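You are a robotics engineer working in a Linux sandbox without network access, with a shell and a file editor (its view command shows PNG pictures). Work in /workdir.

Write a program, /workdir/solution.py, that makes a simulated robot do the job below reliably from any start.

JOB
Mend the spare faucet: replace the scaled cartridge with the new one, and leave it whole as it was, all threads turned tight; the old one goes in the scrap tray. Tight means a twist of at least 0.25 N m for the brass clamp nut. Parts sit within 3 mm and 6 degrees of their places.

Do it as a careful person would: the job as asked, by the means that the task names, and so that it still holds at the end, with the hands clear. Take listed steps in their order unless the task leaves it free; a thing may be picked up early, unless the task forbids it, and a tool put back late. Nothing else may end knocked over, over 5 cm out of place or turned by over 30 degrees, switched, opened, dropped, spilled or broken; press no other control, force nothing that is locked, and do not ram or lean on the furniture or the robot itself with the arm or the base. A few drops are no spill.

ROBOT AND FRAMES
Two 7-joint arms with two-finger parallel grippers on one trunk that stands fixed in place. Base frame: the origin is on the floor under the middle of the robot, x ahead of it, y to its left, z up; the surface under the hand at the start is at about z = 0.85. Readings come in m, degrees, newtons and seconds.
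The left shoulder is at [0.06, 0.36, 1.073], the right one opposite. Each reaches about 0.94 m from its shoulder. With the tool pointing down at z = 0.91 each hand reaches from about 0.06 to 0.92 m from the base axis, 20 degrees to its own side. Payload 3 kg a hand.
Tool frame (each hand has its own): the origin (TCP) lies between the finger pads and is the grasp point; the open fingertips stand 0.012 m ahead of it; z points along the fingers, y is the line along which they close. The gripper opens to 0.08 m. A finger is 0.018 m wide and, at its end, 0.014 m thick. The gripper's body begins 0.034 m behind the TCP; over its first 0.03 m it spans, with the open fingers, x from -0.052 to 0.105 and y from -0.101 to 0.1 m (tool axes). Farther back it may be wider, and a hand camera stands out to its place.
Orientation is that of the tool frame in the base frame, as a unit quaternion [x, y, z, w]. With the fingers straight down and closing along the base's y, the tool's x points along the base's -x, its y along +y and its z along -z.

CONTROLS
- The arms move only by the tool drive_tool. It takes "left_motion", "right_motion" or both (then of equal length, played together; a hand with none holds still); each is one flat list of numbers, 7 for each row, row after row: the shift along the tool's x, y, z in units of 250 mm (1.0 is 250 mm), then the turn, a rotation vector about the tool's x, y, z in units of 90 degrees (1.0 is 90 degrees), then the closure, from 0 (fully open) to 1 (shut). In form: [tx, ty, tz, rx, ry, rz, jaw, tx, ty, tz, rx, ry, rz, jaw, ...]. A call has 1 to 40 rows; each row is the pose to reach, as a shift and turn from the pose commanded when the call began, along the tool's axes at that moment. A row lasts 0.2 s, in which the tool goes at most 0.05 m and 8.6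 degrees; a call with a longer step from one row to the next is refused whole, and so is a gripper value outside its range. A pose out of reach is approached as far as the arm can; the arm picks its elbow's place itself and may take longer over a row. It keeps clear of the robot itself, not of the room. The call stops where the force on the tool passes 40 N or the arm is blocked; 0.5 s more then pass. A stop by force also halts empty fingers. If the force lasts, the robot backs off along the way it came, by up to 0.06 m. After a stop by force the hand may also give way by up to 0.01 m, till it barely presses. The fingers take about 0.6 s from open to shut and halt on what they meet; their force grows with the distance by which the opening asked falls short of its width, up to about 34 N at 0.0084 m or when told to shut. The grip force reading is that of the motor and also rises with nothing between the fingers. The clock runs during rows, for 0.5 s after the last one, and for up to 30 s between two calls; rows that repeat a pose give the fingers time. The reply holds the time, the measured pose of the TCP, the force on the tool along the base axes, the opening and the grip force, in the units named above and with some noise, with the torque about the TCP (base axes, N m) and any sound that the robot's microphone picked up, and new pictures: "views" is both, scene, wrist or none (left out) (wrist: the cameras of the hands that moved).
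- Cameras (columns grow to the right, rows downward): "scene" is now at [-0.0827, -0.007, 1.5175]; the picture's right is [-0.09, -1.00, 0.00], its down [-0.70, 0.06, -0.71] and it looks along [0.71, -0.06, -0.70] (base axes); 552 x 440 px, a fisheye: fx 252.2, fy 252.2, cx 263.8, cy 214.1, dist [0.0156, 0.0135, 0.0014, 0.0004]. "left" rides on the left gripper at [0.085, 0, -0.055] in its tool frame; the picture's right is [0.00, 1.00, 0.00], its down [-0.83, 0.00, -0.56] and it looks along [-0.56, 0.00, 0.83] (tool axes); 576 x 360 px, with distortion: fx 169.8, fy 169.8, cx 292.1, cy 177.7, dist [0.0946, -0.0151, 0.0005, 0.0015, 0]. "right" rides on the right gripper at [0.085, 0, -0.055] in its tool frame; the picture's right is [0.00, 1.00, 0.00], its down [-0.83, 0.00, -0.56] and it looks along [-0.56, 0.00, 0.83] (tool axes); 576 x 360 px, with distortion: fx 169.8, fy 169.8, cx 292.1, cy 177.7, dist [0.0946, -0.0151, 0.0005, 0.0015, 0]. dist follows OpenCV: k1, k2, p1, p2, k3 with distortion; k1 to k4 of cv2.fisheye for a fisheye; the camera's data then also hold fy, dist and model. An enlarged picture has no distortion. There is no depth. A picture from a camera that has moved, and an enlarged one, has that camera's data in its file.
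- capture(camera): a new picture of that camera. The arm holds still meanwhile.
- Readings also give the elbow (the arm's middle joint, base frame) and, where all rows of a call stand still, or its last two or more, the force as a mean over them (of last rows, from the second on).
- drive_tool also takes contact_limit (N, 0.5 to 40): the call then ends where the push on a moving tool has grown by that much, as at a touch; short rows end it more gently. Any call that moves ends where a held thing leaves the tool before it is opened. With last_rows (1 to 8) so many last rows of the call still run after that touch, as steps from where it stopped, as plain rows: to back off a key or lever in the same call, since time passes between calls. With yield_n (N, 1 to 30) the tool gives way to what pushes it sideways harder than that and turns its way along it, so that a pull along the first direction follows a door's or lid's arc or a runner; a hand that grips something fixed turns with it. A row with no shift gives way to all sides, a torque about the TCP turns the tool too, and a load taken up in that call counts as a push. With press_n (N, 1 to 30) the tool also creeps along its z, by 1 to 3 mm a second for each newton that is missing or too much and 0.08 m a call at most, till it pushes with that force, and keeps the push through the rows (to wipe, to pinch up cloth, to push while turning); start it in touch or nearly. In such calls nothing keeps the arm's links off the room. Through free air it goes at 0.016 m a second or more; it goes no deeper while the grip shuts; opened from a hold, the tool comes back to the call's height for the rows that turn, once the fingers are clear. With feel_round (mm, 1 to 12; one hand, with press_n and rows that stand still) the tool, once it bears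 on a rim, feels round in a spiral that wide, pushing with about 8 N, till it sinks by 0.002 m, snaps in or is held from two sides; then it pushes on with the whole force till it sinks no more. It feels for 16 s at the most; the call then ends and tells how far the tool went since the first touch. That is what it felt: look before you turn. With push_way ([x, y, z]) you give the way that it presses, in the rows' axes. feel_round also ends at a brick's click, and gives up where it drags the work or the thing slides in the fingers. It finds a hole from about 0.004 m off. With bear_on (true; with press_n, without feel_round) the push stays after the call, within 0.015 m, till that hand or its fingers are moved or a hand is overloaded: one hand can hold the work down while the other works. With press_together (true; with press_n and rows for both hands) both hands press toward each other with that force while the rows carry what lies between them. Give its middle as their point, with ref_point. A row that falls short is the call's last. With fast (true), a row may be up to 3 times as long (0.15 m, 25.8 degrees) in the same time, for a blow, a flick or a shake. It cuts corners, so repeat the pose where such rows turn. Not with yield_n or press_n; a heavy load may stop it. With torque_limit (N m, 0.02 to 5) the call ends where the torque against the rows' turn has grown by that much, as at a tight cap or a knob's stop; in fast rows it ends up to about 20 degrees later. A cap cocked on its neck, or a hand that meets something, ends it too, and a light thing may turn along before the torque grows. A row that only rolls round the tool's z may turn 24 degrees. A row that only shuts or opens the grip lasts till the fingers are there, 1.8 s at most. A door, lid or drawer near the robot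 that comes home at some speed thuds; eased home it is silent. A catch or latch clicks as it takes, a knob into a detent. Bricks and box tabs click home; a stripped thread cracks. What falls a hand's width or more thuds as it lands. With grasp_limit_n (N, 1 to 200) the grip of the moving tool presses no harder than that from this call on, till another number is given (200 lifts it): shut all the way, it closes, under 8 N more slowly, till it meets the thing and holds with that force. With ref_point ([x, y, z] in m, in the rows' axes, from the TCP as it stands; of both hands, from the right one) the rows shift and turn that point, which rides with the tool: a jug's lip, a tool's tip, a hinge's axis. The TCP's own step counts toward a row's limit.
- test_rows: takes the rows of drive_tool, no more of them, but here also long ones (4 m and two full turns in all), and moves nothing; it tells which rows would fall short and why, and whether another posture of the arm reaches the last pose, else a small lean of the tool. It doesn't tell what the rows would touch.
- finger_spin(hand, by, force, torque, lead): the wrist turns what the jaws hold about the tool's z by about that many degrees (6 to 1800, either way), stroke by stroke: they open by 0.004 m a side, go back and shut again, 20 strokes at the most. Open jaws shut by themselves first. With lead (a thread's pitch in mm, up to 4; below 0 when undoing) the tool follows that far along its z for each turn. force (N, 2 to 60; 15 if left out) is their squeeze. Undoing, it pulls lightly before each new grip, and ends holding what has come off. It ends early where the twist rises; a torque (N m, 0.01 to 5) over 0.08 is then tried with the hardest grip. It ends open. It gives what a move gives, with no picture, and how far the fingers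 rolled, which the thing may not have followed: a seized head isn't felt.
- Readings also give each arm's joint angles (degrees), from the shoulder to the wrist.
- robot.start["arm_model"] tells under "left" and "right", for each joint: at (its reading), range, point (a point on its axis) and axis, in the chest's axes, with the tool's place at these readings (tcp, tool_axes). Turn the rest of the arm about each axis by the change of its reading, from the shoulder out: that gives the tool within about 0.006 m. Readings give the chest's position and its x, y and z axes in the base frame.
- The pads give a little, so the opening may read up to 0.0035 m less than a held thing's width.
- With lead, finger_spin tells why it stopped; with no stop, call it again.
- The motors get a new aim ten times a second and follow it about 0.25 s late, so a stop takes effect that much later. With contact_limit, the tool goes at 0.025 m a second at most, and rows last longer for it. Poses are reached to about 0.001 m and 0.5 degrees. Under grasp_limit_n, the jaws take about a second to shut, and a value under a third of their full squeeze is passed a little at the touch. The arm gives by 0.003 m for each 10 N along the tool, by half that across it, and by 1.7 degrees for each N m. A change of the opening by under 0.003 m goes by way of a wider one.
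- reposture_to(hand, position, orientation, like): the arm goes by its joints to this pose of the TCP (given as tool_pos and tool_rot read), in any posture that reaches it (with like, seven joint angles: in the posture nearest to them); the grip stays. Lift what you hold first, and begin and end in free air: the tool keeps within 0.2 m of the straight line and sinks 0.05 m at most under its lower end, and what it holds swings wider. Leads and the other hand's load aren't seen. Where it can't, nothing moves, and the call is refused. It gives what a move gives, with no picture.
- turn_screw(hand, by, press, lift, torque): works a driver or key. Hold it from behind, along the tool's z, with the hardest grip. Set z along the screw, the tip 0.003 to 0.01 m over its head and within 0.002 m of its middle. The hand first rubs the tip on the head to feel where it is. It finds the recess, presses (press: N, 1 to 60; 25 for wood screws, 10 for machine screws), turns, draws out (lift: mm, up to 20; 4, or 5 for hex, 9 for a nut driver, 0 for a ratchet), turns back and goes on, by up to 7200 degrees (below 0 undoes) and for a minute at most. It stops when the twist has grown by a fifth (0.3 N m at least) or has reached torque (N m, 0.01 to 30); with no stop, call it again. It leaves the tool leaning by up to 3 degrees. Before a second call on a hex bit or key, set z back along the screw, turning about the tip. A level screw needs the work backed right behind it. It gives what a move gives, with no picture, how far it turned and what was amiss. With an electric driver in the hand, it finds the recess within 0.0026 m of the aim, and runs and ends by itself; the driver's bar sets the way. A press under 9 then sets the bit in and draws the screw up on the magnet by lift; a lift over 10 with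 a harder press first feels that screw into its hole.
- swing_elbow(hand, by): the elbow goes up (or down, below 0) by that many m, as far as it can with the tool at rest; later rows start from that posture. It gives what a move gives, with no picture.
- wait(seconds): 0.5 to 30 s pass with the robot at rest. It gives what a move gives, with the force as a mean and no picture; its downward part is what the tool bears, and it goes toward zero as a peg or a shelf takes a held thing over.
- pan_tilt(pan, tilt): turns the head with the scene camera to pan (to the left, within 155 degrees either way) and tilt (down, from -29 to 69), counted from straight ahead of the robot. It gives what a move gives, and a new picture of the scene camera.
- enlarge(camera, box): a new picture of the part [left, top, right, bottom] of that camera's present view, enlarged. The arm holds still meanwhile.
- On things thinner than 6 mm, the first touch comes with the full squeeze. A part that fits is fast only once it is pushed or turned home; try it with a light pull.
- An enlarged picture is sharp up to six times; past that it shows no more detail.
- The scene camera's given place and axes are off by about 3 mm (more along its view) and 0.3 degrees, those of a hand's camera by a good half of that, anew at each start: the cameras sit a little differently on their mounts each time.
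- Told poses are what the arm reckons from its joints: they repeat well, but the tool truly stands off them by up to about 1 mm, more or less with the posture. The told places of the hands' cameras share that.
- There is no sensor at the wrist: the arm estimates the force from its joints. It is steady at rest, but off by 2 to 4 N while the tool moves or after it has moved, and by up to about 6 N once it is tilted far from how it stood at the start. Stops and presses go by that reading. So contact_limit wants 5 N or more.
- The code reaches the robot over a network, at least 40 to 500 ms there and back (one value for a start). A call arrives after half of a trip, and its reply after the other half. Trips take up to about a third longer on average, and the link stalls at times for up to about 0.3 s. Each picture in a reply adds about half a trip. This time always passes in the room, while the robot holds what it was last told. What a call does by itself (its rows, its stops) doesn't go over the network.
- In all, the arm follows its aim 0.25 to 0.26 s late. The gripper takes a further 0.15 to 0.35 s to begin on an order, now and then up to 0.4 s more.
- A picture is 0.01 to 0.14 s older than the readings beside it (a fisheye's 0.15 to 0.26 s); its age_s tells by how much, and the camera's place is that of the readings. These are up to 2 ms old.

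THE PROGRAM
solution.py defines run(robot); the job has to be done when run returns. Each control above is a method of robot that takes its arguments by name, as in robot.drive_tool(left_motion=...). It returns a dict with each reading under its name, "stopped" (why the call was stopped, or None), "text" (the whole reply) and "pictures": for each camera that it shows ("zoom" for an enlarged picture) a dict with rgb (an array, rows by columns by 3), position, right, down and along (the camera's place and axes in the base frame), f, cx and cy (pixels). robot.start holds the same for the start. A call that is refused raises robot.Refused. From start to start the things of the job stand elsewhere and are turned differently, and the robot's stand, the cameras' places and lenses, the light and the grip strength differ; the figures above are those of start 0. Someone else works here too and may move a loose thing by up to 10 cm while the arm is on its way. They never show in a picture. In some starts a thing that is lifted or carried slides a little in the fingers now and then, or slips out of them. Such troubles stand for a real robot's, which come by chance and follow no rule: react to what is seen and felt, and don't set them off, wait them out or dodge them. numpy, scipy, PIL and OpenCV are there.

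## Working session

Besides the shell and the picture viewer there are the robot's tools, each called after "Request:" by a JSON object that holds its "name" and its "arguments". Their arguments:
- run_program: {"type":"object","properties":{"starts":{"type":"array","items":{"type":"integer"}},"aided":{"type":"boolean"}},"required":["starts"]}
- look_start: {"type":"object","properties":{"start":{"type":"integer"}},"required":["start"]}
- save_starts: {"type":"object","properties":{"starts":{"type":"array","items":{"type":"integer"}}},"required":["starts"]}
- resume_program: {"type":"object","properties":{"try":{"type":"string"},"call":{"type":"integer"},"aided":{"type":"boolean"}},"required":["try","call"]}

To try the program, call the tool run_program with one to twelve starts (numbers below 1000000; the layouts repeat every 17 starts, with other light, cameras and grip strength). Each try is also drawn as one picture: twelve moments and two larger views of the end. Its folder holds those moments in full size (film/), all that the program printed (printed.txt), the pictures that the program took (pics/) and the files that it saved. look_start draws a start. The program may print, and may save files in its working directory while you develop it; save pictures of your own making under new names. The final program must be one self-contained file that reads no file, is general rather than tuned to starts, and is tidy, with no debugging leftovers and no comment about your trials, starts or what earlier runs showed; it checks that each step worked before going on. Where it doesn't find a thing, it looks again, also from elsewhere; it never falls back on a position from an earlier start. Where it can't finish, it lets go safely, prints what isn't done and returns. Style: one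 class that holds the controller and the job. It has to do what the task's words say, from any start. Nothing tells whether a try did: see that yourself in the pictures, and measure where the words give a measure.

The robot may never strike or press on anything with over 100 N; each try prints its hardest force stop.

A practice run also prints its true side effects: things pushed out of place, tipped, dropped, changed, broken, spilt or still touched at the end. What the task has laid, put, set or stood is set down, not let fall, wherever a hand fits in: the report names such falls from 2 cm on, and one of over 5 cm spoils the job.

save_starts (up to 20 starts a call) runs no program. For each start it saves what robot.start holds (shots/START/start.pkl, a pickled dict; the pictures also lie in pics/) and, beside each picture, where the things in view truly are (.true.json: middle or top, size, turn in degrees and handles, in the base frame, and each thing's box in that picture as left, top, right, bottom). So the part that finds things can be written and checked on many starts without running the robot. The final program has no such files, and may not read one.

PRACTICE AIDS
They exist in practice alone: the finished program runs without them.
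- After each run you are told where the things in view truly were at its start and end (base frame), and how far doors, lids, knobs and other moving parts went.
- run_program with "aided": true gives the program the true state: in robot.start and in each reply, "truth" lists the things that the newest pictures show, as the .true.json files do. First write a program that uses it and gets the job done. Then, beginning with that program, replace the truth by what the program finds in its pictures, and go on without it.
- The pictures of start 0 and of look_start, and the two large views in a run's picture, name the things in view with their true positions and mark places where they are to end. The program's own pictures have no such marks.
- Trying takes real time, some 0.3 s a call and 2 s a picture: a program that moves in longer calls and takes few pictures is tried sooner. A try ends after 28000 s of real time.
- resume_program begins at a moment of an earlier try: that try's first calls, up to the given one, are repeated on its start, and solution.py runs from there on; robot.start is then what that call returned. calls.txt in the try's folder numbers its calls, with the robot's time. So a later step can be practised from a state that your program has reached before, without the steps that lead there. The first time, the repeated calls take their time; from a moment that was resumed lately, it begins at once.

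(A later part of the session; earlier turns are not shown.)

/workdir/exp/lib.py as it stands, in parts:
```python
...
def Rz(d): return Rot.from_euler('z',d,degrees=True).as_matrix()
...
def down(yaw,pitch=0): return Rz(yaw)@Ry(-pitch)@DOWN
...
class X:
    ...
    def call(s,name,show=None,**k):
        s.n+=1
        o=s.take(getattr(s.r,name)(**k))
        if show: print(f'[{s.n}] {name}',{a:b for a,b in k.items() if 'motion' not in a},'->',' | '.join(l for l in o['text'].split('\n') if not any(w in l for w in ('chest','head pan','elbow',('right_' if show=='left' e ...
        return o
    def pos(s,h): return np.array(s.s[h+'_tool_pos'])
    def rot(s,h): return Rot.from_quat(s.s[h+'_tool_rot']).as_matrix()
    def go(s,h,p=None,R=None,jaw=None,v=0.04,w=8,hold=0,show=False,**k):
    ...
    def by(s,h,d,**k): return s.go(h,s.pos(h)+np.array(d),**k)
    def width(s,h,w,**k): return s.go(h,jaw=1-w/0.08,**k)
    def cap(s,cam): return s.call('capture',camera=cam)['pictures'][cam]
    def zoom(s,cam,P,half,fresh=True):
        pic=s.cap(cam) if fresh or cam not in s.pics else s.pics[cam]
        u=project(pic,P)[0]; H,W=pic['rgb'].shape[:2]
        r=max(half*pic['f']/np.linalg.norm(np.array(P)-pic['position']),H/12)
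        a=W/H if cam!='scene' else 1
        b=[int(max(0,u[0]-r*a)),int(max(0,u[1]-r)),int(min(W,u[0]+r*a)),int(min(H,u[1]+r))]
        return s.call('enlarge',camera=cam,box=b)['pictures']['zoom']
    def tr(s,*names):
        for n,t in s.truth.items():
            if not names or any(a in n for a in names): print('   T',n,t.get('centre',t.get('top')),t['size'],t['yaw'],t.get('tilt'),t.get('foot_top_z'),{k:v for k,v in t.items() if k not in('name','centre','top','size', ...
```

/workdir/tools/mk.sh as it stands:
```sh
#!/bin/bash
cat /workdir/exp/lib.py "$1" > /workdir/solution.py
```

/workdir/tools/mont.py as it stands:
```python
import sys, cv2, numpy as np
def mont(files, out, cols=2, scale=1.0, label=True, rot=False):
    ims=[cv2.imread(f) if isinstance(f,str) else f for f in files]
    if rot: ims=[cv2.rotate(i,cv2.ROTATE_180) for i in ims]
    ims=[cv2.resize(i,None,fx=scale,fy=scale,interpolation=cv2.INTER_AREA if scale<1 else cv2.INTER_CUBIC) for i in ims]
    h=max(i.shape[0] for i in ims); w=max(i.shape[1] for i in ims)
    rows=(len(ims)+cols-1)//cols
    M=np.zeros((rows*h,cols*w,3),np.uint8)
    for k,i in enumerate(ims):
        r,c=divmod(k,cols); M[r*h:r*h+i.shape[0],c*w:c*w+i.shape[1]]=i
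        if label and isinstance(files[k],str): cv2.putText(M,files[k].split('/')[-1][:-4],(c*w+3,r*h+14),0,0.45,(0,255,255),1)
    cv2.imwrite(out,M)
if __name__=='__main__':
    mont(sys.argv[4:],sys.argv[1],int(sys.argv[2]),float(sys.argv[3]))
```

Request:
{"name": "run_program", "arguments": {"starts": [14], "aided": true}}

```text
start 14: the program ran to its end; ended at 26 s after 28 calls; force stops 0; side effects: spare lever is still touched; picture: runs/004_start14/film.png
truly, at the start (base frame, m): faucet body middle [0.638, 0.103, 0.907], turned -82.0 degrees; cartridge middle [0.465, 0.066, 0.88], turned 143.0 degrees; chrome cover middle [0.633, 0.139, 0.975], turned -82.0 degrees; faucet lever middle [0.637, 0.108, 1.009], turned -82.0 degrees; spare scrap top [0.67, -0.19, 0.854], turned -90.0 degrees; scrap tray middle [0.67, -0.19, 0.865], turned -90.0 degrees; side plate middle [0.475, -0.23, 0.86], turned -90.0 degrees; faucet leaflet middle [0.854, -0.083, 0.983], turned -87.0 degrees
truly, at the end (base frame, m): faucet body middle [0.638, 0.103, 0.907], turned -82.0 degrees; cartridge middle [0.465, 0.066, 0.88], turned 143.0 degrees; brass clamp nut middle [0.633, 0.139, 0.972], turned -82.0 degrees; chrome cover middle [0.633, 0.139, 0.975], turned -82.0 degrees; faucet lever middle [0.638, 0.109, 1.069], turned -82.0 degrees; scaled cartridge middle [0.633, 0.139, 0.977], turned -82.0 degrees; side plate middle [0.475, -0.23, 0.86], turned -90.0 degrees; scrap tray middle [0.67, -0.19, 0.865], turned -90.0 degrees; spares pad middle [0.44, 0.18, 0.853], turned -90.0 degrees; faucet leaflet middle [0.854, -0.083, 0.983], turned -87.0 degrees
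] | left_mean force: [0.57, 1.08, 0.82] | left_ft_torque: [-0.24, -0.12, 0.11] | left_width: 0.0355 | left_gripper_force: 35.0 | left_joint angles: [13.5, 13.9, 8.1, 106.9, -1.9, 59.7, -60.0] | left joints allow a turn about the tool's z of: [150.0, -180.0] | STOP: None
[20] drive_tool {'views': 'none'} -> time_s: 22.6 | left_tool_pos: [0.6331, 0.1389, 1.0296] | left_tool_rot: [0.658, 0.753, -0.003, -0.002] | left_contact_force: [0.6, 1.3, 1.1] | left_mean force: [0.62, 1.44, 1.14] | left_ft_torque: [-0.23, -0.08, 0.14] | left_width: 0.0355 | left_gripper_force: 34.8 | left_joint angles: [13.5, 13.8, 8.1, 106.8, -1.8, 59.9, -60.0] | left joints allow a turn about the tool's z of: [150.0, -180.0] | STOP: None
[21] drive_tool {'views': 'none'} -> time_s: 23.8 | left_tool_pos: [0.6334, 0.1389, 1.0315] | left_tool_rot: [0.658, 0.753, -0.003, -0.002] | left_contact_force: [0.8, 1.0, 0.9] | left_mean force: [0.99, 1.18, 0.89] | left_ft_torque: [-0.25, -0.05, 0.06] | left_width: 0.0355 | left_gripper_force: 34.8 | left_joint angles: [13.5, 13.7, 8.1, 106.6, -1.8, 60.1, -60.0] | left joints allow a turn about the tool's z of: [150.0, -180.0] | STOP: None
[22] drive_tool {'views': 'none'} -> time_s: 24.8 | left_tool_pos: [0.6332, 0.1386, 1.0724] | left_tool_rot: [0.658, 0.753, -0.004, -0.002] | left_contact_force: [0.0, 1.1, 1.1] | left_ft_torque: [-0.11, -0.17, 0.08] | left_width: 0.0355 | left_gripper_force: 35.1 | left_joint angles: [13.4, 11.7, 8.3, 103.1, -1.5, 65.6, -60.2] | left joints allow a turn about the tool's z of: [150.0, -180.0] | STOP: None
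   T faucet body [0.638, 0.103, 0.907] [0.233, 0.14, 0.115] -82.0 0 [0.85, 0.965] {}
   T cartridge [0.465, 0.066, 0.88] [0.025, 0.025, 0.06] 143.0 0 [0.85, 0.91] {}
   T chrome cover [0.633, 0.139, 0.975] [0.049, 0.049, 0.035] -82.0 0 [0.957, 0.992] {}
   T faucet lever [0.638, 0.109, 1.069] [0.098, 0.036, 0.033] -82.0 0 [1.052, 1.085] {}
   T spare scrap [0.67, -0.19, 0.854] [0.144, 0.104] -90.0 None None {}
   T scrap tray [0.67, -0.19, 0.865] [0.15, 0.11, 0.03] -90.0 0 [0.85, 0.88] {}
   T side plate [0.475, -0.23, 0.86] [0.2, 0.197, 0.02] -90.0 0 [0.85, 0.87] {}
   T faucet leaflet [0.854, -0.083, 0.983] [0.42, 0.193, 0.265] -87.0 0 [0.85, 1.115] {}
   T spares pad [0.44, 0.18, 0.853] [0.12, 0.12, 0.006] -90.0 0 [0.85, 0.856] {}
   T scaled cartridge [0.633, 0.139, 0.977] [0.025, 0.025, 0.06] -82.0 0 [0.947, 1.007] {}
   T brass clamp nut [0.633, 0.139, 0.972] [0.041, 0.041, 0.029] -82.0 0 [0.958, 0.987] {}
```

```bash
cd /workdir; sed -e 's/left_//g; s/right_//g; s/| joint angles.*| STOP/| STOP/' runs/004_start14/printed.txt | cut -c1-330; python3 tools/mont.py v/a.png 2 1 runs/004_start14/pics/*zoom.png
```

```text
[1] drive_tool {'views': 'none'} -> time_s: 3.1 | tool_pos: [0.513, -0.0608, 0.9999] | tool_rot: [-0.397, 0.687, 0.302, 0.528] | contact_force: [-1.9, -3.6, -1.8] | ft_torque: [0.54, -0.37, 0.02] | width: 0.08 | gripper_force: 0.0 | STOP: None
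[2] drive_tool {'views': 'none'} -> time_s: 6.7 | tool_pos: [0.6326, 0.1399, 1.12] | tool_rot: [0.655, 0.755, 0.001, 0.001] | contact_force: [0.7, 0.4, 1.0] | ft_torque: [0.0, 0.0, 0.35] | width: 0.08 | gripper_force: 0.1 | STOP: None
[7] drive_tool {'views': 'none'} -> time_s: 9.2 | tool_pos: [0.6335, 0.1386, 1.0121] | tool_rot: [0.655, 0.755, 0.001, 0.001] | contact_force: [1.3, 0.6, 1.0] | ft_torque: [-0.11, 0.11, 0.06] | width: 0.0561 | gripper_force: 0.1 | STOP: None
[8] drive_tool {'views': 'none'} -> time_s: 10.0 | tool_pos: [0.6336, 0.1386, 1.0119] | tool_rot: [0.655, 0.755, -0.003, 0.0] | contact_force: [0.5, 0.6, 1.2] | ft_torque: [-0.16, 0.15, 0.13] | width: 0.0561 | gripper_force: 0.1 | STOP: None
[9] drive_tool {'views': 'none'} -> time_s: 11.6 | tool_pos: [0.633, 0.1386, 1.0123] | tool_rot: [0.658, 0.753, -0.004, -0.002] | contact_force: [-1.4, 0.0, 0.9] | mean force: [-1.03, 0.28, 1.12] | ft_torque: [-0.04, 0.24, 0.19] | width: 0.0355 | gripper_force: 35.3 | STOP: None
[12] drive_tool {'views': 'none'} -> time_s: 13.0 | tool_pos: [0.633, 0.1386, 1.0123] | tool_rot: [0.658, 0.753, -0.004, -0.002] | contact_force: [-2.2, -0.8, -2.7] | mean force: [-2.31, -0.74, -2.53] | ft_torque: [-0.03, 0.17, 0.19] | width: 0.0355 | gripper_force: 35.5 | STOP: None
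[13] drive_tool {'views': 'none'} -> time_s: 14.2 | tool_pos: [0.6333, 0.1386, 1.0162] | tool_rot: [0.658, 0.753, -0.004, -0.002] | contact_force: [-1.5, -0.9, 1.2] | mean force: [-1.6, -0.77, 0.12] | ft_torque: [-0.07, 0.02, 0.07] | width: 0.0355 | gripper_force: 35.1 | STOP: None
[14] drive_tool {'views': 'none'} -> time_s: 15.4 | tool_pos: [0.6334, 0.1387, 1.018] | tool_rot: [0.658, 0.753, -0.004, -0.002] | contact_force: [0.6, 0.3, 1.5] | mean force: [0.41, 0.08, 1.33] | ft_torque: [-0.1, 0.05, 0.12] | width: 0.0355 | gripper_force: 35.2 | STOP: None
[15] drive_tool {'views': 'none'} -> time_s: 16.6 | tool_pos: [0.6333, 0.1388, 1.0196] | tool_rot: [0.658, 0.753, -0.003, -0.002] | contact_force: [0.8, 0.1, 1.5] | mean force: [0.68, 0.1, 1.72] | ft_torque: [-0.05, 0.0, 0.11] | width: 0.0355 | gripper_force: 34.9 | STOP: None
[16] drive_tool {'views': 'none'} -> time_s: 17.8 | tool_pos: [0.6333, 0.1387, 1.0216] | tool_rot: [0.658, 0.753, -0.003, -0.002] | contact_force: [0.4, 0.4, 1.8] | mean force: [0.28, 0.36, 1.77] | ft_torque: [-0.11, 0.02, 0.03] | width: 0.0355 | gripper_force: 34.8 | STOP: None
[17] drive_tool {'views': 'none'} -> time_s: 19.0 | tool_pos: [0.6332, 0.1389, 1.0234] | tool_rot: [0.658, 0.753, -0.003, -0.002] | contact_force: [0.5, 0.5, 1.4] | mean force: [0.43, 0.68, 1.57] | ft_torque: [-0.13, 0.04, 0.08] | width: 0.0355 | gripper_force: 35.2 | STOP: None
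[18] drive_tool {'views': 'none'} -> time_s: 20.2 | tool_pos: [0.6334, 0.1387, 1.0258] | tool_rot: [0.658, 0.753, -0.003, -0.002] | contact_force: [1.1, 0.9, 0.9] | mean force: [1.11, 0.85, 1.03] | ft_torque: [-0.2, -0.06, 0.05] | width: 0.0355 | gripper_force: 34.9 | STOP: None
[19] drive_tool {'views': 'none'} -> time_s: 21.4 | tool_pos: [0.6332, 0.1389, 1.0279] | tool_rot: [0.658, 0.753, -0.003, -0.002] | contact_force: [0.6, 1.2, 0.6] | mean force: [0.57, 1.08, 0.82] | ft_torque: [-0.24, -0.12, 0.11] | width: 0.0355 | gripper_force: 35.0 | STOP: None
[20] drive_tool {'views': 'none'} -> time_s: 22.6 | tool_pos: [0.6331, 0.1389, 1.0296] | tool_rot: [0.658, 0.753, -0.003, -0.002] | contact_force: [0.6, 1.3, 1.1] | mean force: [0.62, 1.44, 1.14] | ft_torque: [-0.23, -0.08, 0.14] | width: 0.0355 | gripper_force: 34.8 | STOP: None
[21] drive_tool {'views': 'none'} -> time_s: 23.8 | tool_pos: [0.6334, 0.1389, 1.0315] | tool_rot: [0.658, 0.753, -0.003, -0.002] | contact_force: [0.8, 1.0, 0.9] | mean force: [0.99, 1.18, 0.89] | ft_torque: [-0.25, -0.05, 0.06] | width: 0.0355 | gripper_force: 34.8 | STOP: None
[22] drive_tool {'views': 'none'} -> time_s: 24.8 | tool_pos: [0.6332, 0.1386, 1.0724] | tool_rot: [0.658, 0.753, -0.004, -0.002] | contact_force: [0.0, 1.1, 1.1] | ft_torque: [-0.11, -0.17, 0.08] | width: 0.0355 | gripper_force: 35.1 | STOP: None
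   T faucet body [0.638, 0.103, 0.907] [0.233, 0.14, 0.115] -82.0 0 [0.85, 0.965] {}
   T cartridge [0.465, 0.066, 0.88] [0.025, 0.025, 0.06] 143.0 0 [0.85, 0.91] {}
   T chrome cover [0.633, 0.139, 0.975] [0.049, 0.049, 0.035] -82.0 0 [0.957, 0.992] {}
   T faucet lever [0.638, 0.109, 1.069] [0.098, 0.036, 0.033] -82.0 0 [1.052, 1.085] {}
   T spare scrap [0.67, -0.19, 0.854] [0.144, 0.104] -90.0 None None {}
   T scrap tray [0.67, -0.19, 0.865] [0.15, 0.11, 0.03] -90.0 0 [0.85, 0.88] {}
   T side plate [0.475, -0.23, 0.86] [0.2, 0.197, 0.02] -90.0 0 [0.85, 0.87] {}
   T faucet leaflet [0.854, -0.083, 0.983] [0.42, 0.193, 0.265] -87.0 0 [0.85, 1.115] {}
   T spares pad [0.44, 0.18, 0.853] [0.12, 0.12, 0.006] -90.0 0 [0.85, 0.856] {}
   T scaled cartridge [0.633, 0.139, 0.977] [0.025, 0.025, 0.06] -82.0 0 [0.947, 1.007] {}
   T brass clamp nut [0.633, 0.139, 0.972] [0.041, 0.041, 0.029] -82.0 0 [0.958, 0.987] {}
```

View /workdir/v/a.png

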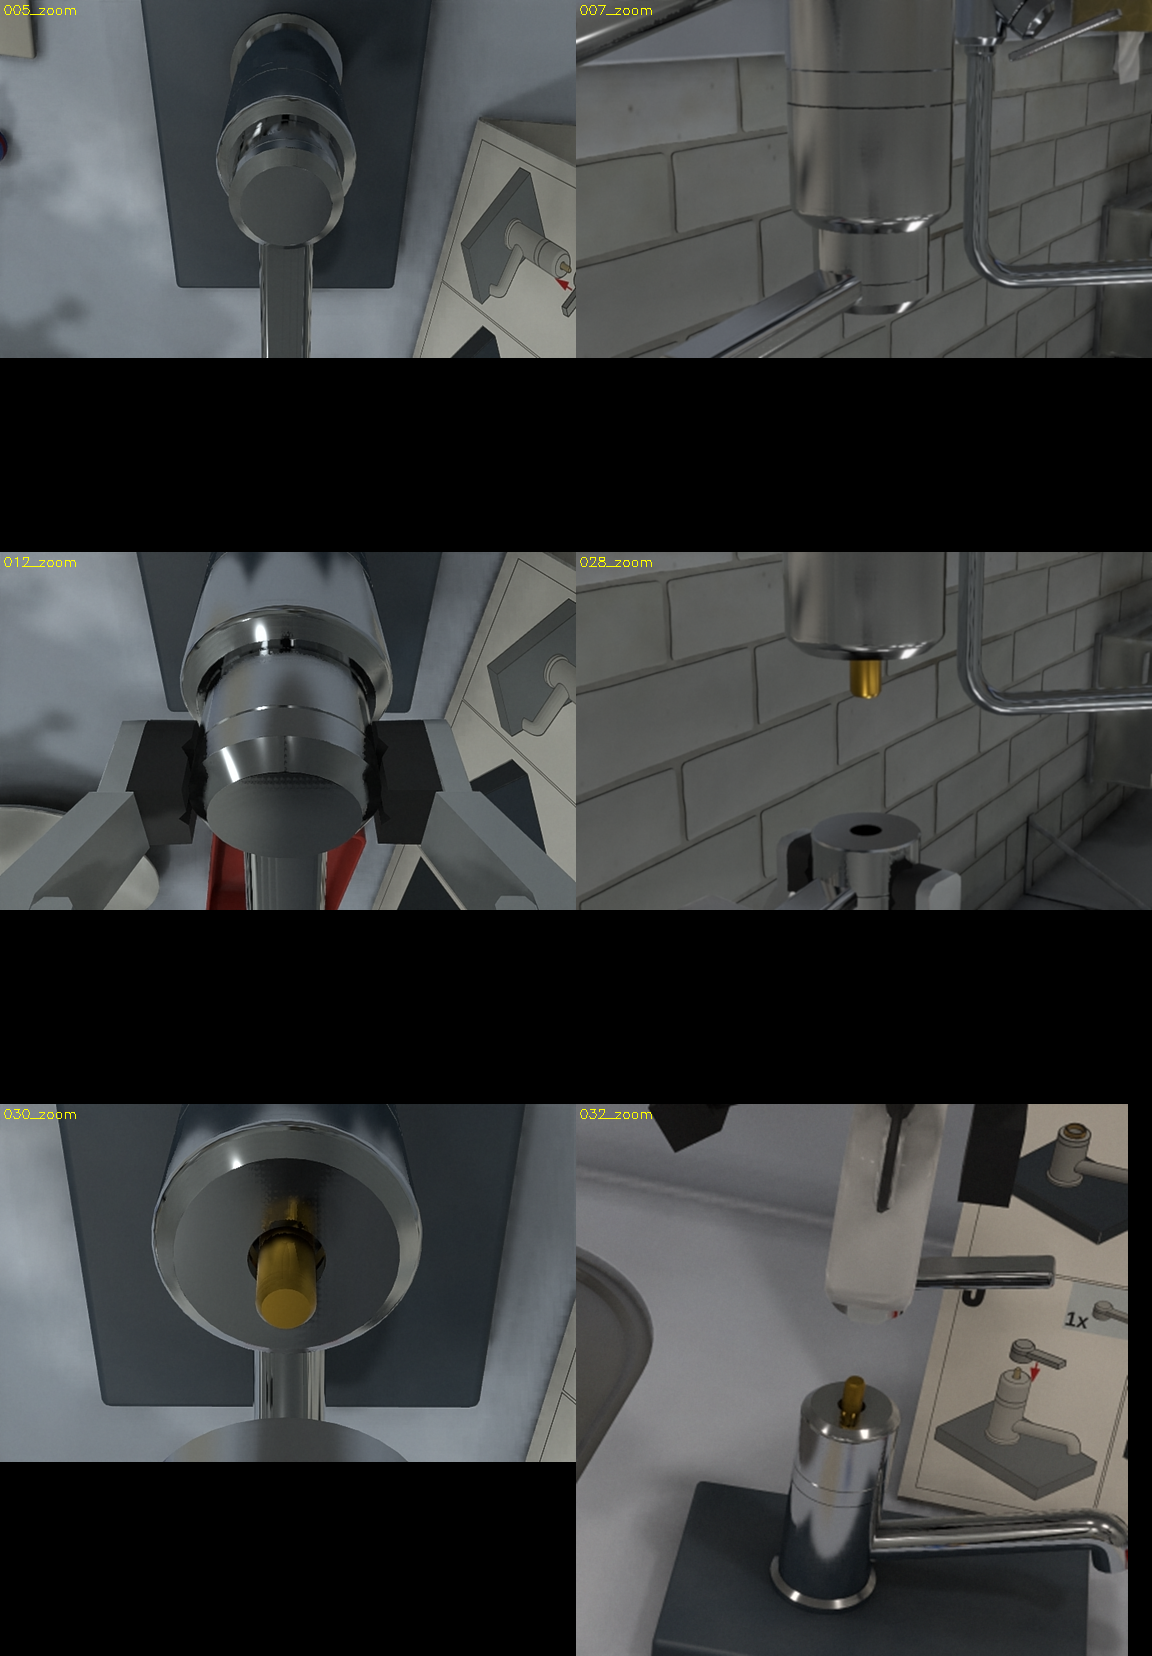

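```bash
cd /workdir; python3 - <<'E'
s=open('exp/lib.py').read()
s=s.replace("""' | '.join(l for l in o['text'].split('\\n') if not any(w in l for w in ('chest','head pan','elbow',('right_' if show=='left' else 'left_')))), '| STOP:',o['stopped'])""",
"""' | '.join(l.replace(show+'_','').replace('tool_','').replace('contact_force','F').replace('ft_torque','T').replace('gripper_force','g').replace(show+" joints allow a turn about the tool's z of",'allow') for l in o['text'].split('\\n') if not any(w in l for w in ('chest','head pan','elbow','joint angles','truth')) and not l.startswith('right' if show=='left' else 'left')), '| STOP:',o['stopped'])""")
s=s.replace("if 'motion' not in a}","if 'motion' not in a and a!='views'}")
open('exp/lib.py','w').write(s)
E
cat > exp/e2.py <<'E'
def run(robot):
    x=X(robot); L='left'; Rr='right'
    c=np.array([0.633,0.139]); yaw=-82
    A=lambda z:np.array([c[0],c[1],z])
    x.go(L,[0.5,0.33,1.07],down(yaw))
    x.go(L,[0.5,0.33,0.88],down(yaw))
    x.go(L,[0.5,0.33,0.865],down(yaw),contact_limit=5,v=0.002,show=True)
    x.width(L,0.06)
    x.by(L,[0,0,0.1]); x.zoom(L,[0.5,0.31,0.86],0.06); x.tr('lever')
    x.by(L,[0,0,0.1])
    x.go(L,A(1.07),down(yaw),jaw=0)
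    x.go(L,A(0.98),down(yaw))
    x.go(L,jaw=1,show=True,hold=2)
    for i in range(6):
        o=x.by(L,[0,0,0.001],show=True,hold=2)
        if o['left_contact_force'][2]<-9: break
    x.zoom(Rr,A(0.97),0.04)
    x.tr('cover','body')
E
tools/mk.sh exp/e2.py
```

```text
(no output)
```

Request:
{"name": "resume_program", "arguments": {"try": "004_start14", "call": 22, "aided": true}}

```text
start 14: the program ran to its end; ended at 50 s after 19 calls; force stops 0; side effects: spare cover is still touched; picture: runs/005_start14/film.png
truly, at the start (base frame, m): faucet body middle [0.638, 0.103, 0.907], turned -82.0 degrees; cartridge middle [0.465, 0.066, 0.88], turned 143.0 degrees; chrome cover middle [0.633, 0.139, 0.975], turned -82.0 degrees; faucet lever middle [0.637, 0.108, 1.009], turned -82.0 degrees; spare scrap top [0.67, -0.19, 0.854], turned -90.0 degrees; scrap tray middle [0.67, -0.19, 0.865], turned -90.0 degrees; side plate middle [0.475, -0.23, 0.86], turned -90.0 degrees; faucet leaflet middle [0.854, -0.083, 0.983], turned -87.0 degrees
truly, at the end (base frame, m): faucet body middle [0.638, 0.103, 0.907], turned -82.0 degrees; cartridge middle [0.465, 0.066, 0.88], turned 143.0 degrees; brass clamp nut middle [0.633, 0.139, 0.972], turned -82.0 degrees; chrome cover middle [0.633, 0.139, 0.98], turned -82.0 degrees; faucet lever middle [0.505, 0.302, 0.858], turned -82.0 degrees; scaled cartridge middle [0.633, 0.139, 0.977], turned -82.0 degrees; side plate middle [0.475, -0.23, 0.86], turned -90.0 degrees; spares pad middle [0.44, 0.18, 0.853], turned -90.0 degrees; scrap tray middle [0.67, -0.19, 0.865], turned -90.0 degrees; faucet leaflet middle [0.854, -0.083, 0.983], turned -87.0 degrees
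[3] drive_tool {'contact_limit': 5} -> time_s: 30.3 | pos: [0.5011, 0.3305, 0.8643] | rot: [0.655, 0.755, 0.002, -0.001] | F: [-1.0, 1.8, 0.0] | T: [-0.15, -0.13, 0.15] | width: 0.0355 | g: 35.1 | allow: [130.0, -200.0] | STOP: None
   T faucet lever [0.505, 0.302, 0.858] [0.098, 0.036, 0.033] -82.0 0 [0.841, 0.874] {}
[11] drive_tool {} -> time_s: 41.0 | pos: [0.633, 0.1378, 0.98] | rot: [0.655, 0.756, 0.0, 0.001] | F: [-0.6, 0.1, 2.1] | mean force: [-0.59, 0.03, 2.26] | T: [0.08, -0.09, 0.03] | width: 0.0489 | g: 34.9 | allow: [180.0, -180.0] | STOP: None
[12] drive_tool {} -> time_s: 42.9 | pos: [0.633, 0.1378, 0.98] | rot: [0.655, 0.756, 0.0, 0.001] | F: [0.0, -0.2, -0.9] | mean force: [-0.1, -0.15, 1.38] | T: [0.08, -0.1, 0.06] | width: 0.0489 | g: 35.0 | allow: [180.0, -180.0] | STOP: None
[13] drive_tool {} -> time_s: 44.9 | pos: [0.6329, 0.1379, 0.9819] | rot: [0.655, 0.756, 0.0, 0.001] | F: [0.1, -0.6, 1.1] | mean force: [0.05, -0.55, 1.25] | T: [0.11, -0.22, 0.23] | width: 0.0489 | g: 34.3 | allow: [180.0, -180.0] | heard: pop | STOP: None
[14] drive_tool {} -> time_s: 46.1 | pos: [0.633, 0.1377, 0.983] | rot: [0.655, 0.756, 0.0, 0.001] | F: [-0.2, -0.8, 0.8] | mean force: [-0.1, -0.68, 0.82] | T: [0.07, -0.19, 0.17] | width: 0.0489 | g: 34.5 | allow: [180.0, -180.0] | STOP: None
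[15] drive_tool {} -> time_s: 47.3 | pos: [0.6332, 0.1378, 0.9837] | rot: [0.655, 0.756, 0.0, 0.001] | F: [-0.3, -0.2, 0.7] | mean force: [-0.25, -0.41, 0.77] | T: [-0.01, -0.22, 0.1] | width: 0.0489 | g: 35.0 | allow: [180.0, -180.0] | STOP: None
[16] drive_tool {} -> time_s: 48.5 | pos: [0.633, 0.1377, 0.9848] | rot: [0.655, 0.756, 0.0, 0.001] | F: [-0.1, -0.8, 0.6] | mean force: [0.01, -0.63, 0.73] | T: [0.06, -0.25, 0.06] | width: 0.0489 | g: 35.1 | allow: [180.0, -180.0] | STOP: None
[17] drive_tool {} -> time_s: 49.7 | pos: [0.6329, 0.1378, 0.9855] | rot: [0.655, 0.756, 0.0, 0.001] | F: [-0.4, -0.5, 0.8] | mean force: [-0.15, -0.35, 0.92] | T: [0.04, -0.21, -0.02] | width: 0.0489 | g: 35.4 | allow: [180.0, -180.0] | STOP: None
   T faucet body [0.638, 0.103, 0.907] [0.233, 0.14, 0.115] -82.0 0 [0.85, 0.965] {}
   T chrome cover [0.633, 0.139, 0.98] [0.049, 0.049, 0.035] -82.0 0 [0.963, 0.998] {}
```

```bash
cd /workdir; tail -3 runs/005_start14/calls.txt; cat > exp/e3.py <<'E'
def run(robot):
    x=X(robot); L='left'; Rr='right'
    c=np.array([0.633,0.139]); yaw=-82
    A=lambda z:np.array([c[0],c[1],z])
    x.by(L,[0,0,0.08])
    x.zoom(Rr,A(1.01),0.05)
    x.zoom(Rr,A(0.975),0.02,False)
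    x.zoom(L,A(0.985),0.03)
    x.go(L,[0.44,0.19,1.07],down(yaw))
    x.go(L,[0.44,0.19,0.89],down(yaw))
    x.go(L,[0.44,0.19,0.87],down(yaw),contact_limit=5,v=0.002,show=True)
    x.width(L,0.075)
    x.by(L,[0,0,0.1]); x.zoom(L,[0.44,0.19,0.88],0.04); x.tr('cover')
    x.by(L,[0,0,0.1])
    x.go(L,A(1.07),down(yaw),jaw=0.2)
    x.go(L,A(0.98),down(yaw))
    x.go(L,A(0.98),down(yaw),show=True)
    x.go(L,jaw=1,show=True,hold=2)
    x.zoom(L,A(0.985),0.03)
    for i in range(6):
        x.go(L,R=Rz(5)@x.rot(L),show=True,hold=1)
    x.cap(L);x.tr('nut','body')
    x.call('finger_spin',show=L,hand=L,by=-360,force=30,lead=-1.5)
    x.zoom(Rr,A(0.975),0.02)
    x.tr('nut','body')
E
tools/mk.sh exp/e3.py
```

```text
39 49.7 s drive_tool
40 49.7 s capture
41 49.9 s enlarge
```

Request:
{"name": "resume_program", "arguments": {"try": "005_start14", "call": 39, "aided": true}}

```text
start 14: the program ran to its end; ended at 110 s after 30 calls; force stops 0; side effects: none; picture: runs/006_start14/film.png
truly, at the start (base frame, m): faucet body middle [0.638, 0.103, 0.907], turned -82.0 degrees; cartridge middle [0.465, 0.066, 0.88], turned 143.0 degrees; chrome cover middle [0.633, 0.139, 0.975], turned -82.0 degrees; faucet lever middle [0.637, 0.108, 1.009], turned -82.0 degrees; spare scrap top [0.67, -0.19, 0.854], turned -90.0 degrees; scrap tray middle [0.67, -0.19, 0.865], turned -90.0 degrees; side plate middle [0.475, -0.23, 0.86], turned -90.0 degrees; faucet leaflet middle [0.854, -0.083, 0.983], turned -87.0 degrees
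truly, at the end (base frame, m): faucet body middle [0.638, 0.103, 0.907], turned -82.0 degrees; cartridge middle [0.465, 0.066, 0.88], turned 143.0 degrees; brass clamp nut middle [0.633, 0.139, 0.974], turned -52.0 degrees; chrome cover middle [0.44, 0.191, 0.873], turned -83.0 degrees; faucet lever middle [0.505, 0.301, 0.858], turned -82.0 degrees; scaled cartridge middle [0.633, 0.139, 0.977], turned -82.0 degrees; side plate middle [0.475, -0.23, 0.86], turned -90.0 degrees; spares pad middle [0.44, 0.18, 0.853], turned -90.0 degrees; scrap tray middle [0.67, -0.19, 0.865], turned -90.0 degrees; faucet leaflet middle [0.854, -0.083, 0.983], turned -87.0 degrees
 the tool got
   T chrome cover [0.44, 0.191, 0.873] [0.049, 0.049, 0.035] -83.0 0 [0.856, 0.891] {}
[17] drive_tool {} -> time_s: 64.6 | pos: [0.6335, 0.1395, 0.9791] | rot: [0.655, 0.756, -0.001, -0.001] | F: [-0.6, 1.6, 0.1] | T: [-0.12, -0.21, 0.23] | width: 0.0638 | g: 0.1 | allow: [180.0, -180.0] | STOP: None
[18] drive_tool {} -> time_s: 66.3 | pos: [0.6327, 0.139, 0.9789] | rot: [0.655, 0.755, -0.001, 0.001] | F: [-3.0, -0.1, -0.1] | mean force: [-2.7, 1.09, -0.23] | T: [0.01, -0.45, 0.22] | width: 0.0412 | g: 34.7 | allow: [180.0, -180.0] | STOP: None
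[21] drive_tool {} -> time_s: 67.6 | pos: [0.6327, 0.139, 0.9789] | rot: [0.623, 0.782, -0.001, 0.001] | F: [-3.8, -0.5, 0.8] | T: [0.15, 0.35, 0.05] | width: 0.0412 | g: 35.0 | allow: [160.0, -180.0] | STOP: None
[22] drive_tool {} -> time_s: 68.6 | pos: [0.6327, 0.139, 0.979] | rot: [0.59, 0.808, 0.0, 0.0] | F: [-4.9, -0.1, 0.8] | T: [-0.02, -0.27, 0.15] | width: 0.0412 | g: 35.0 | allow: [190.0, -170.0] | STOP: None
[23] drive_tool {} -> time_s: 69.6 | pos: [0.6327, 0.139, 0.979] | rot: [0.553, 0.833, 0.0, 0.0] | F: [-2.4, -0.4, 1.4] | T: [-0.08, 0.14, 0.24] | width: 0.0412 | g: 34.7 | allow: [170.0, -170.0] | STOP: None
[24] drive_tool {} -> time_s: 70.6 | pos: [0.6327, 0.139, 0.979] | rot: [0.514, 0.858, 0.0, 0.001] | F: [-1.6, -1.0, 0.7] | T: [-0.1, -0.02, 0.03] | width: 0.0412 | g: 35.4 | allow: [200.0, -160.0] | STOP: None
[25] drive_tool {} -> time_s: 71.6 | pos: [0.6327, 0.139, 0.979] | rot: [0.479, 0.878, -0.001, 0.0] | F: [-2.8, -0.4, 1.1] | T: [-0.24, -0.26, 0.15] | width: 0.0412 | g: 35.2 | allow: [180.0, -160.0] | STOP: None
[26] drive_tool {} -> time_s: 72.6 | pos: [0.6327, 0.139, 0.979] | rot: [0.441, 0.898, -0.001, 0.0] | F: [-2.2, -0.6, 1.1] | T: [-0.28, -0.14, 0.28] | width: 0.0412 | g: 35.4 | allow: [210.0, -150.0] | STOP: None
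   T faucet body [0.638, 0.103, 0.907] [0.233, 0.14, 0.115] -82.0 0 [0.85, 0.965] {}
   T brass clamp nut [0.633, 0.139, 0.972] [0.041, 0.041, 0.029] -53.0 0 [0.958, 0.987] {}
[28] finger_spin {'hand': 'left', 'by': -360, 'force': 30, 'lead': -1.5} -> time_s: 109.2 | pos: [0.6329, 0.1389, 0.9813] | rot: [0.434, 0.901, 0.001, 0.009] | F: [1.4, 0.2, 1.2] | mean force: [1.44, 0.53, 1.19] | T: [0.02, 0.06, 0.31] | width: 0.0622 | g: 0.0 | fingers rolled: -360.0 | strokes: 4 | STOP: None
   T faucet body [0.638, 0.103, 0.907] [0.233, 0.14, 0.115] -82.0 0 [0.85, 0.965] {}
   T brass clamp nut [0.633, 0.139, 0.974] [0.041, 0.041, 0.029] -52.0 0 [0.959, 0.988] {}
```

```bash
cd /workdir; head -3 runs/006_start14/printed.txt; tail -5 runs/006_start14/calls.txt; python3 tools/mont.py v/a.png 2 1 runs/006_start14/pics/*zoom.png
```

```text
[9] drive_tool {'contact_limit': 5} -> time_s: 55.6 | pos: [0.4398, 0.1903, 0.8792] | rot: [0.658, 0.753, 0.0, 0.0] | F: [-0.4, 0.9, 0.3] | T: [-0.05, -0.12, -0.06] | width: 0.0489 | g: 35.2 | allow: [150.0, -170.0] | stopped in row 8 (left hand): the force on the tool changed by as much as was asked; the commanded pose now lies on the row's line, as far along as the tool got | STOP: stopped in row 8 (left hand): the force on the tool changed by as much as was asked; the commanded pose now lies on the row's line, as far along as the tool got
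   T chrome cover [0.44, 0.191, 0.873] [0.049, 0.049, 0.035] -83.0 0 [0.856, 0.891] {}
[17] drive_tool {} -> time_s: 64.6 | pos: [0.6335, 0.1395, 0.9791] | rot: [0.655, 0.756, -0.001, -0.001] | F: [-0.6, 1.6, 0.1] | T: [-0.12, -0.21, 0.23] | width: 0.0638 | g: 0.1 | allow: [180.0, -180.0] | STOP: None
65 72.6 s drive_tool
66 72.7 s capture
67 109.2 s finger_spin
68 109.3 s capture
69 109.4 s enlarge
```

View /workdir/v/a.png

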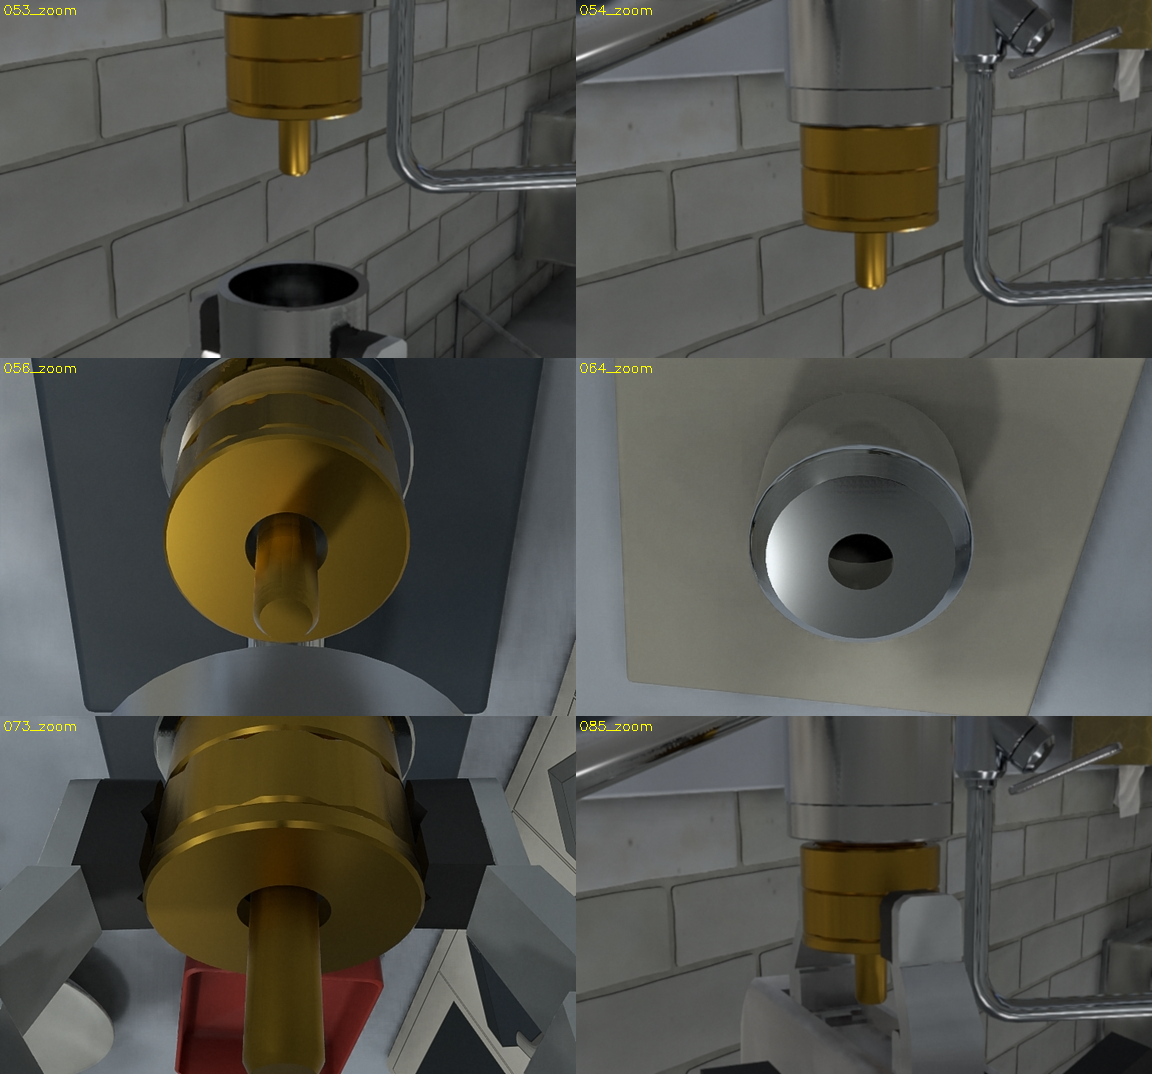

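```bash
cd /workdir; cat > exp/e4.py <<'E'
def run(robot):
    x=X(robot); L='left'; Rr='right'
    c=np.array([0.633,0.139]); yaw=-82
    A=lambda z:np.array([c[0],c[1],z])
    o=x.call('finger_spin',show=L,hand=L,by=-1800,force=30,lead=-1.5)
    print({k:v for k,v in o.items() if k not in('text','pictures','truth')})
    x.zoom(Rr,A(0.975),0.02)
    x.tr('nut','body')
    x.jaw[L]=1
    if o['left_width']>0.045: return
    x.by(L,[0,0,0.02],contact_limit=8,show=True)
    x.by(L,[0,0,0.06],show=True)
    x.zoom(Rr,A(0.975),0.02)
    x.zoom(Rr,A(1.04),0.02,False)
    x.zoom(L,A(0.975),0.03)
    x.go(L,[0.42,0.0,1.07],down(yaw))
    x.go(L,[0.42,0.0,0.89],down(yaw))
    x.go(L,[0.42,0.0,0.86],down(yaw),contact_limit=5,v=0.002,show=True)
    x.width(L,0.06)
    x.by(L,[0,0,0.2])
    x.go(L,A(1.07),down(yaw),jaw=0.4)
    x.go(L,A(0.981),down(yaw))
    x.go(L,A(0.981),down(yaw),show=True)
    x.go(L,jaw=1,show=True,hold=2)
    x.zoom(L,A(0.985),0.03)
    for i in range(4):
        o=x.by(L,[0,0,0.001],show=True,hold=2)
    x.by(L,[0,0,0.02],contact_limit=8,show=True)
    x.by(L,[0,0,0.05],show=True)
    x.zoom(Rr,A(1.0),0.04)
    x.zoom(L,A(0.96),0.03)
    x.tr()
E
tools/mk.sh exp/e4.py
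```

```text
(no output)
```

Request:
{"name": "resume_program", "arguments": {"try": "006_start14", "call": 67, "aided": true}}

```text
start 14: the program ran to its end; ended at 179 s after 3 calls; force stops 0; side effects: none; picture: runs/007_start14/film.png
truly, at the start (base frame, m): faucet body middle [0.638, 0.103, 0.907], turned -82.0 degrees; cartridge middle [0.465, 0.066, 0.88], turned 143.0 degrees; chrome cover middle [0.633, 0.139, 0.975], turned -82.0 degrees; faucet lever middle [0.637, 0.108, 1.009], turned -82.0 degrees; spare scrap top [0.67, -0.19, 0.854], turned -90.0 degrees; scrap tray middle [0.67, -0.19, 0.865], turned -90.0 degrees; side plate middle [0.475, -0.23, 0.86], turned -90.0 degrees; faucet leaflet middle [0.854, -0.083, 0.983], turned -87.0 degrees
truly, at the end (base frame, m): faucet body middle [0.638, 0.103, 0.907], turned -82.0 degrees; cartridge middle [0.465, 0.066, 0.88], turned 143.0 degrees; brass clamp nut middle [0.633, 0.14, 0.977], turned 79.0 degrees; chrome cover middle [0.44, 0.191, 0.873], turned -83.0 degrees; faucet lever middle [0.505, 0.301, 0.858], turned -82.0 degrees; scaled cartridge middle [0.633, 0.14, 0.977], turned -82.0 degrees; side plate middle [0.475, -0.23, 0.86], turned -90.0 degrees; spares pad middle [0.44, 0.18, 0.853], turned -90.0 degrees; scrap tray middle [0.67, -0.19, 0.865], turned -90.0 degrees; faucet leaflet middle [0.854, -0.083, 0.983], turned -87.0 degrees
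[1] finger_spin {'hand': 'left', 'by': -1800, 'force': 30, 'lead': -1.5} -> time_s: 178.9 | pos: [0.6329, 0.1392, 0.9849] | rot: [-0.639, 0.769, -0.003, 0.004] | F: [0.9, 0.1, 2.0] | mean force: [0.93, 0.02, 1.95] | T: [0.02, 0.07, 0.25] | width: 0.0632 | g: 0.0 | fingers rolled: -850.0 | strokes: 6 | STOP: None
{'stopped': None, 'time_s': 178.9, 'left_tool_pos': [0.6329, 0.1392, 0.9849], 'left_tool_rot': [-0.639, 0.769, -0.003, 0.004], 'left_contact_force': [0.9, 0.1, 2.0], 'left_mean force': [0.93, 0.02, 1.95], 'left_ft_torque': [0.02, 0.07, 0.25], 'left_width': 0.0632, 'left_gripper_force': 0.0, 'left_joint angles': [23.9, 16.0, -3.0, 110.6, 0.8, 52.8, 100.0], 'left_elbow': [0.2142, 0.2962, 1.354], 'right_tool_pos': [0.5129, -0.0607, 1.0001], 'right_tool_rot': [-0.397, 0.687, 0.304, 0.527], 'right_contact_force': [-1.2, -2.7, -2.7], 'right_mean force': [-1.35, -2.83, -2.77], 'right_ft_torque': [0.6, -0.41, 0.15], 'right_width': 0.08, 'right_gripper_force': 0.0, 'right_joint angles': [47.7, -1.6, -21.3, 145.3, 133.0, 46.4, -153.9], 'right_elbow': [0.1279, -0.33, 1.3911], 'chest position': [0.0001, 0.0, 1.0732], 'chest axes': [[1.0, 0.0, 0.0], [0.0, 1.0, 0.0], [0.0, 0.0, 1.0]], 'head pan, tilt': [21.7, 44.0], 'fingers rolled': -850.0, 'strokes': 6}
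   T faucet body [0.638, 0.103, 0.907] [0.233, 0.14, 0.115] -82.0 0 [0.85, 0.965] {}
   T brass clamp nut [0.633, 0.14, 0.977] [0.041, 0.041, 0.029] 79.0 0 [0.962, 0.991] {}
```

```bash
cd /workdir; head -8 runs/007_start14/printed.txt; tail -5 runs/007_start14/calls.txt; python3 tools/mont.py v/a.png 2 1 runs/007_start14/pics/*zoom.png
```

```text
[1] finger_spin {'hand': 'left', 'by': -1800, 'force': 30, 'lead': -1.5} -> time_s: 178.9 | pos: [0.6329, 0.1392, 0.9849] | rot: [-0.639, 0.769, -0.003, 0.004] | F: [0.9, 0.1, 2.0] | mean force: [0.93, 0.02, 1.95] | T: [0.02, 0.07, 0.25] | width: 0.0632 | g: 0.0 | fingers rolled: -850.0 | strokes: 6 | STOP: None
{'stopped': None, 'time_s': 178.9, 'left_tool_pos': [0.6329, 0.1392, 0.9849], 'left_tool_rot': [-0.639, 0.769, -0.003, 0.004], 'left_contact_force': [0.9, 0.1, 2.0], 'left_mean force': [0.93, 0.02, 1.95], 'left_ft_torque': [0.02, 0.07, 0.25], 'left_width': 0.0632, 'left_gripper_force': 0.0, 'left_joint angles': [23.9, 16.0, -3.0, 110.6, 0.8, 52.8, 100.0], 'left_elbow': [0.2142, 0.2962, 1.354], 'right_tool_pos': [0.5129, -0.0607, 1.0001], 'right_tool_rot': [-0.397, 0.687, 0.304, 0.527], 'right_contact_force': [-1.2, -2.7, -2.7], 'right_mean force': [-1.35, -2.83, -2.77], 'right_ft_torque': [0.6, -0.41, 0.15], 'right_width': 0.08, 'right_gripper_force': 0.0, 'right_joint angles': [47.7, -1.6, -21.3, 145.3, 133.0, 46.4, -153.9], 'right_elbow': [0.1279, -0.33, 1.3911], 'chest position': [0.0001, 0.0, 1.0732], 'chest axes': [[1.0, 0.0, 0.0], [0.0, 1.0, 0.0], [0.0, 0.0, 1.0]], 'head pan, tilt': [21.7, 44.0], 'fingers rolled': -850.0, 'strokes': 6}
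   T faucet body [0.638, 0.103, 0.907] [0.233, 0.14, 0.115] -82.0 0 [0.85, 0.965] {}
   T brass clamp nut [0.633, 0.14, 0.977] [0.041, 0.041, 0.029] 79.0 0 [0.962, 0.991] {}
66 72.7 s capture
67 109.2 s finger_spin
68 178.9 s finger_spin
69 178.9 s capture
70 179.1 s enlarge
```

View /workdir/v/a.png

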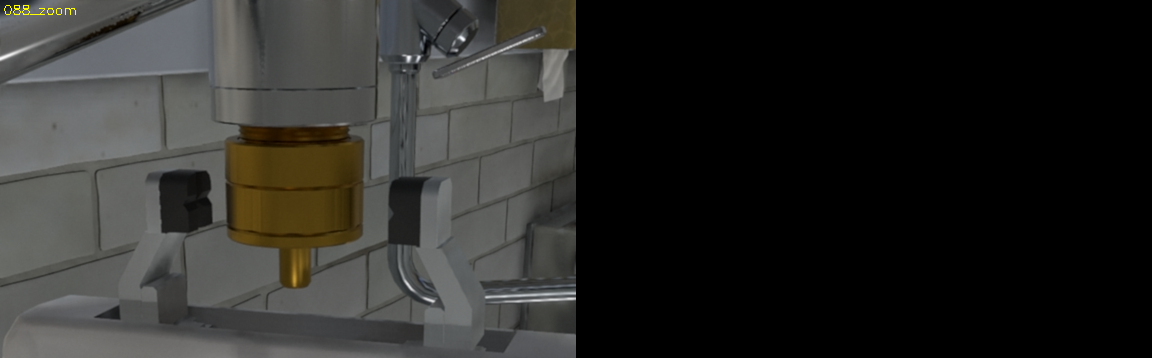

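Request:
{"name": "resume_program", "arguments": {"try": "007_start14", "call": 68, "aided": true}}

```text
start 14: the program ran to its end; ended at 259 s after 3 calls; force stops 0; side effects: none; picture: runs/008_start14/film.png
truly, at the start (base frame, m): faucet body middle [0.638, 0.103, 0.907], turned -82.0 degrees; cartridge middle [0.465, 0.066, 0.88], turned 143.0 degrees; chrome cover middle [0.633, 0.139, 0.975], turned -82.0 degrees; faucet lever middle [0.637, 0.108, 1.009], turned -82.0 degrees; spare scrap top [0.67, -0.19, 0.854], turned -90.0 degrees; scrap tray middle [0.67, -0.19, 0.865], turned -90.0 degrees; side plate middle [0.475, -0.23, 0.86], turned -90.0 degrees; faucet leaflet middle [0.854, -0.083, 0.983], turned -87.0 degrees
truly, at the end (base frame, m): faucet body middle [0.639, 0.107, 0.907], turned -76.0 degrees; cartridge middle [0.465, 0.066, 0.88], turned 143.0 degrees; brass clamp nut middle [0.63, 0.142, 0.977], turned -132.0 degrees; chrome cover middle [0.44, 0.191, 0.873], turned -83.0 degrees; faucet lever middle [0.505, 0.301, 0.858], turned -82.0 degrees; scaled cartridge middle [0.631, 0.142, 0.977], turned -77.0 degrees; side plate middle [0.475, -0.23, 0.86], turned -90.0 degrees; spares pad middle [0.44, 0.18, 0.853], turned -90.0 degrees; scrap tray middle [0.67, -0.19, 0.865], turned -90.0 degrees; faucet leaflet middle [0.854, -0.083, 0.983], turned -87.0 degrees
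[1] finger_spin {'hand': 'left', 'by': -1800, 'force': 30, 'lead': -1.5} -> time_s: 258.5 | pos: [0.6295, 0.1412, 0.9874] | rot: [0.626, 0.78, 0.007, 0.002] | F: [0.7, 0.8, 1.1] | mean force: [0.98, 0.54, 0.94] | T: [-0.07, -0.14, 0.34] | width: 0.0628 | g: 0.0 | fingers rolled: -505.0 | strokes: 8 | STOP: None
{'stopped': None, 'time_s': 258.5, 'left_tool_pos': [0.6295, 0.1412, 0.9874], 'left_tool_rot': [0.626, 0.78, 0.007, 0.002], 'left_contact_force': [0.7, 0.8, 1.1], 'left_mean force': [0.98, 0.54, 0.94], 'left_ft_torque': [-0.07, -0.14, 0.34], 'left_width': 0.0628, 'left_gripper_force': 0.0, 'left_joint angles': [7.0, 15.8, 15.0, 111.2, -5.8, 53.3, -52.6], 'left_elbow': [0.2192, 0.3192, 1.355], 'right_tool_pos': [0.513, -0.0607, 1.0001], 'right_tool_rot': [-0.397, 0.687, 0.304, 0.527], 'right_contact_force': [-1.4, -2.7, -1.5], 'right_mean force': [-1.47, -2.76, -1.42], 'right_ft_torque': [0.44, -0.29, 0.06], 'right_width': 0.08, 'right_gripper_force': 0.0, 'right_joint angles': [47.6, -1.6, -21.1, 145.3, 133.0, 46.4, -153.9], 'right_elbow': [0.1279, -0.33, 1.3911], 'chest position': [0.0001, 0.0, 1.0732], 'chest axes': [[1.0, 0.0, 0.0], [0.0, 1.0, 0.0], [0.0, 0.0, 1.0]], 'head pan, tilt': [21.7, 44.0], 'fingers rolled': -505.0, 'strokes': 8}
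   T faucet body [0.639, 0.107, 0.907] [0.233, 0.14, 0.115] -76.0 0 [0.85, 0.965] {}
   T brass clamp nut [0.63, 0.142, 0.977] [0.041, 0.041, 0.029] -132.0 0 [0.962, 0.991] {}
```

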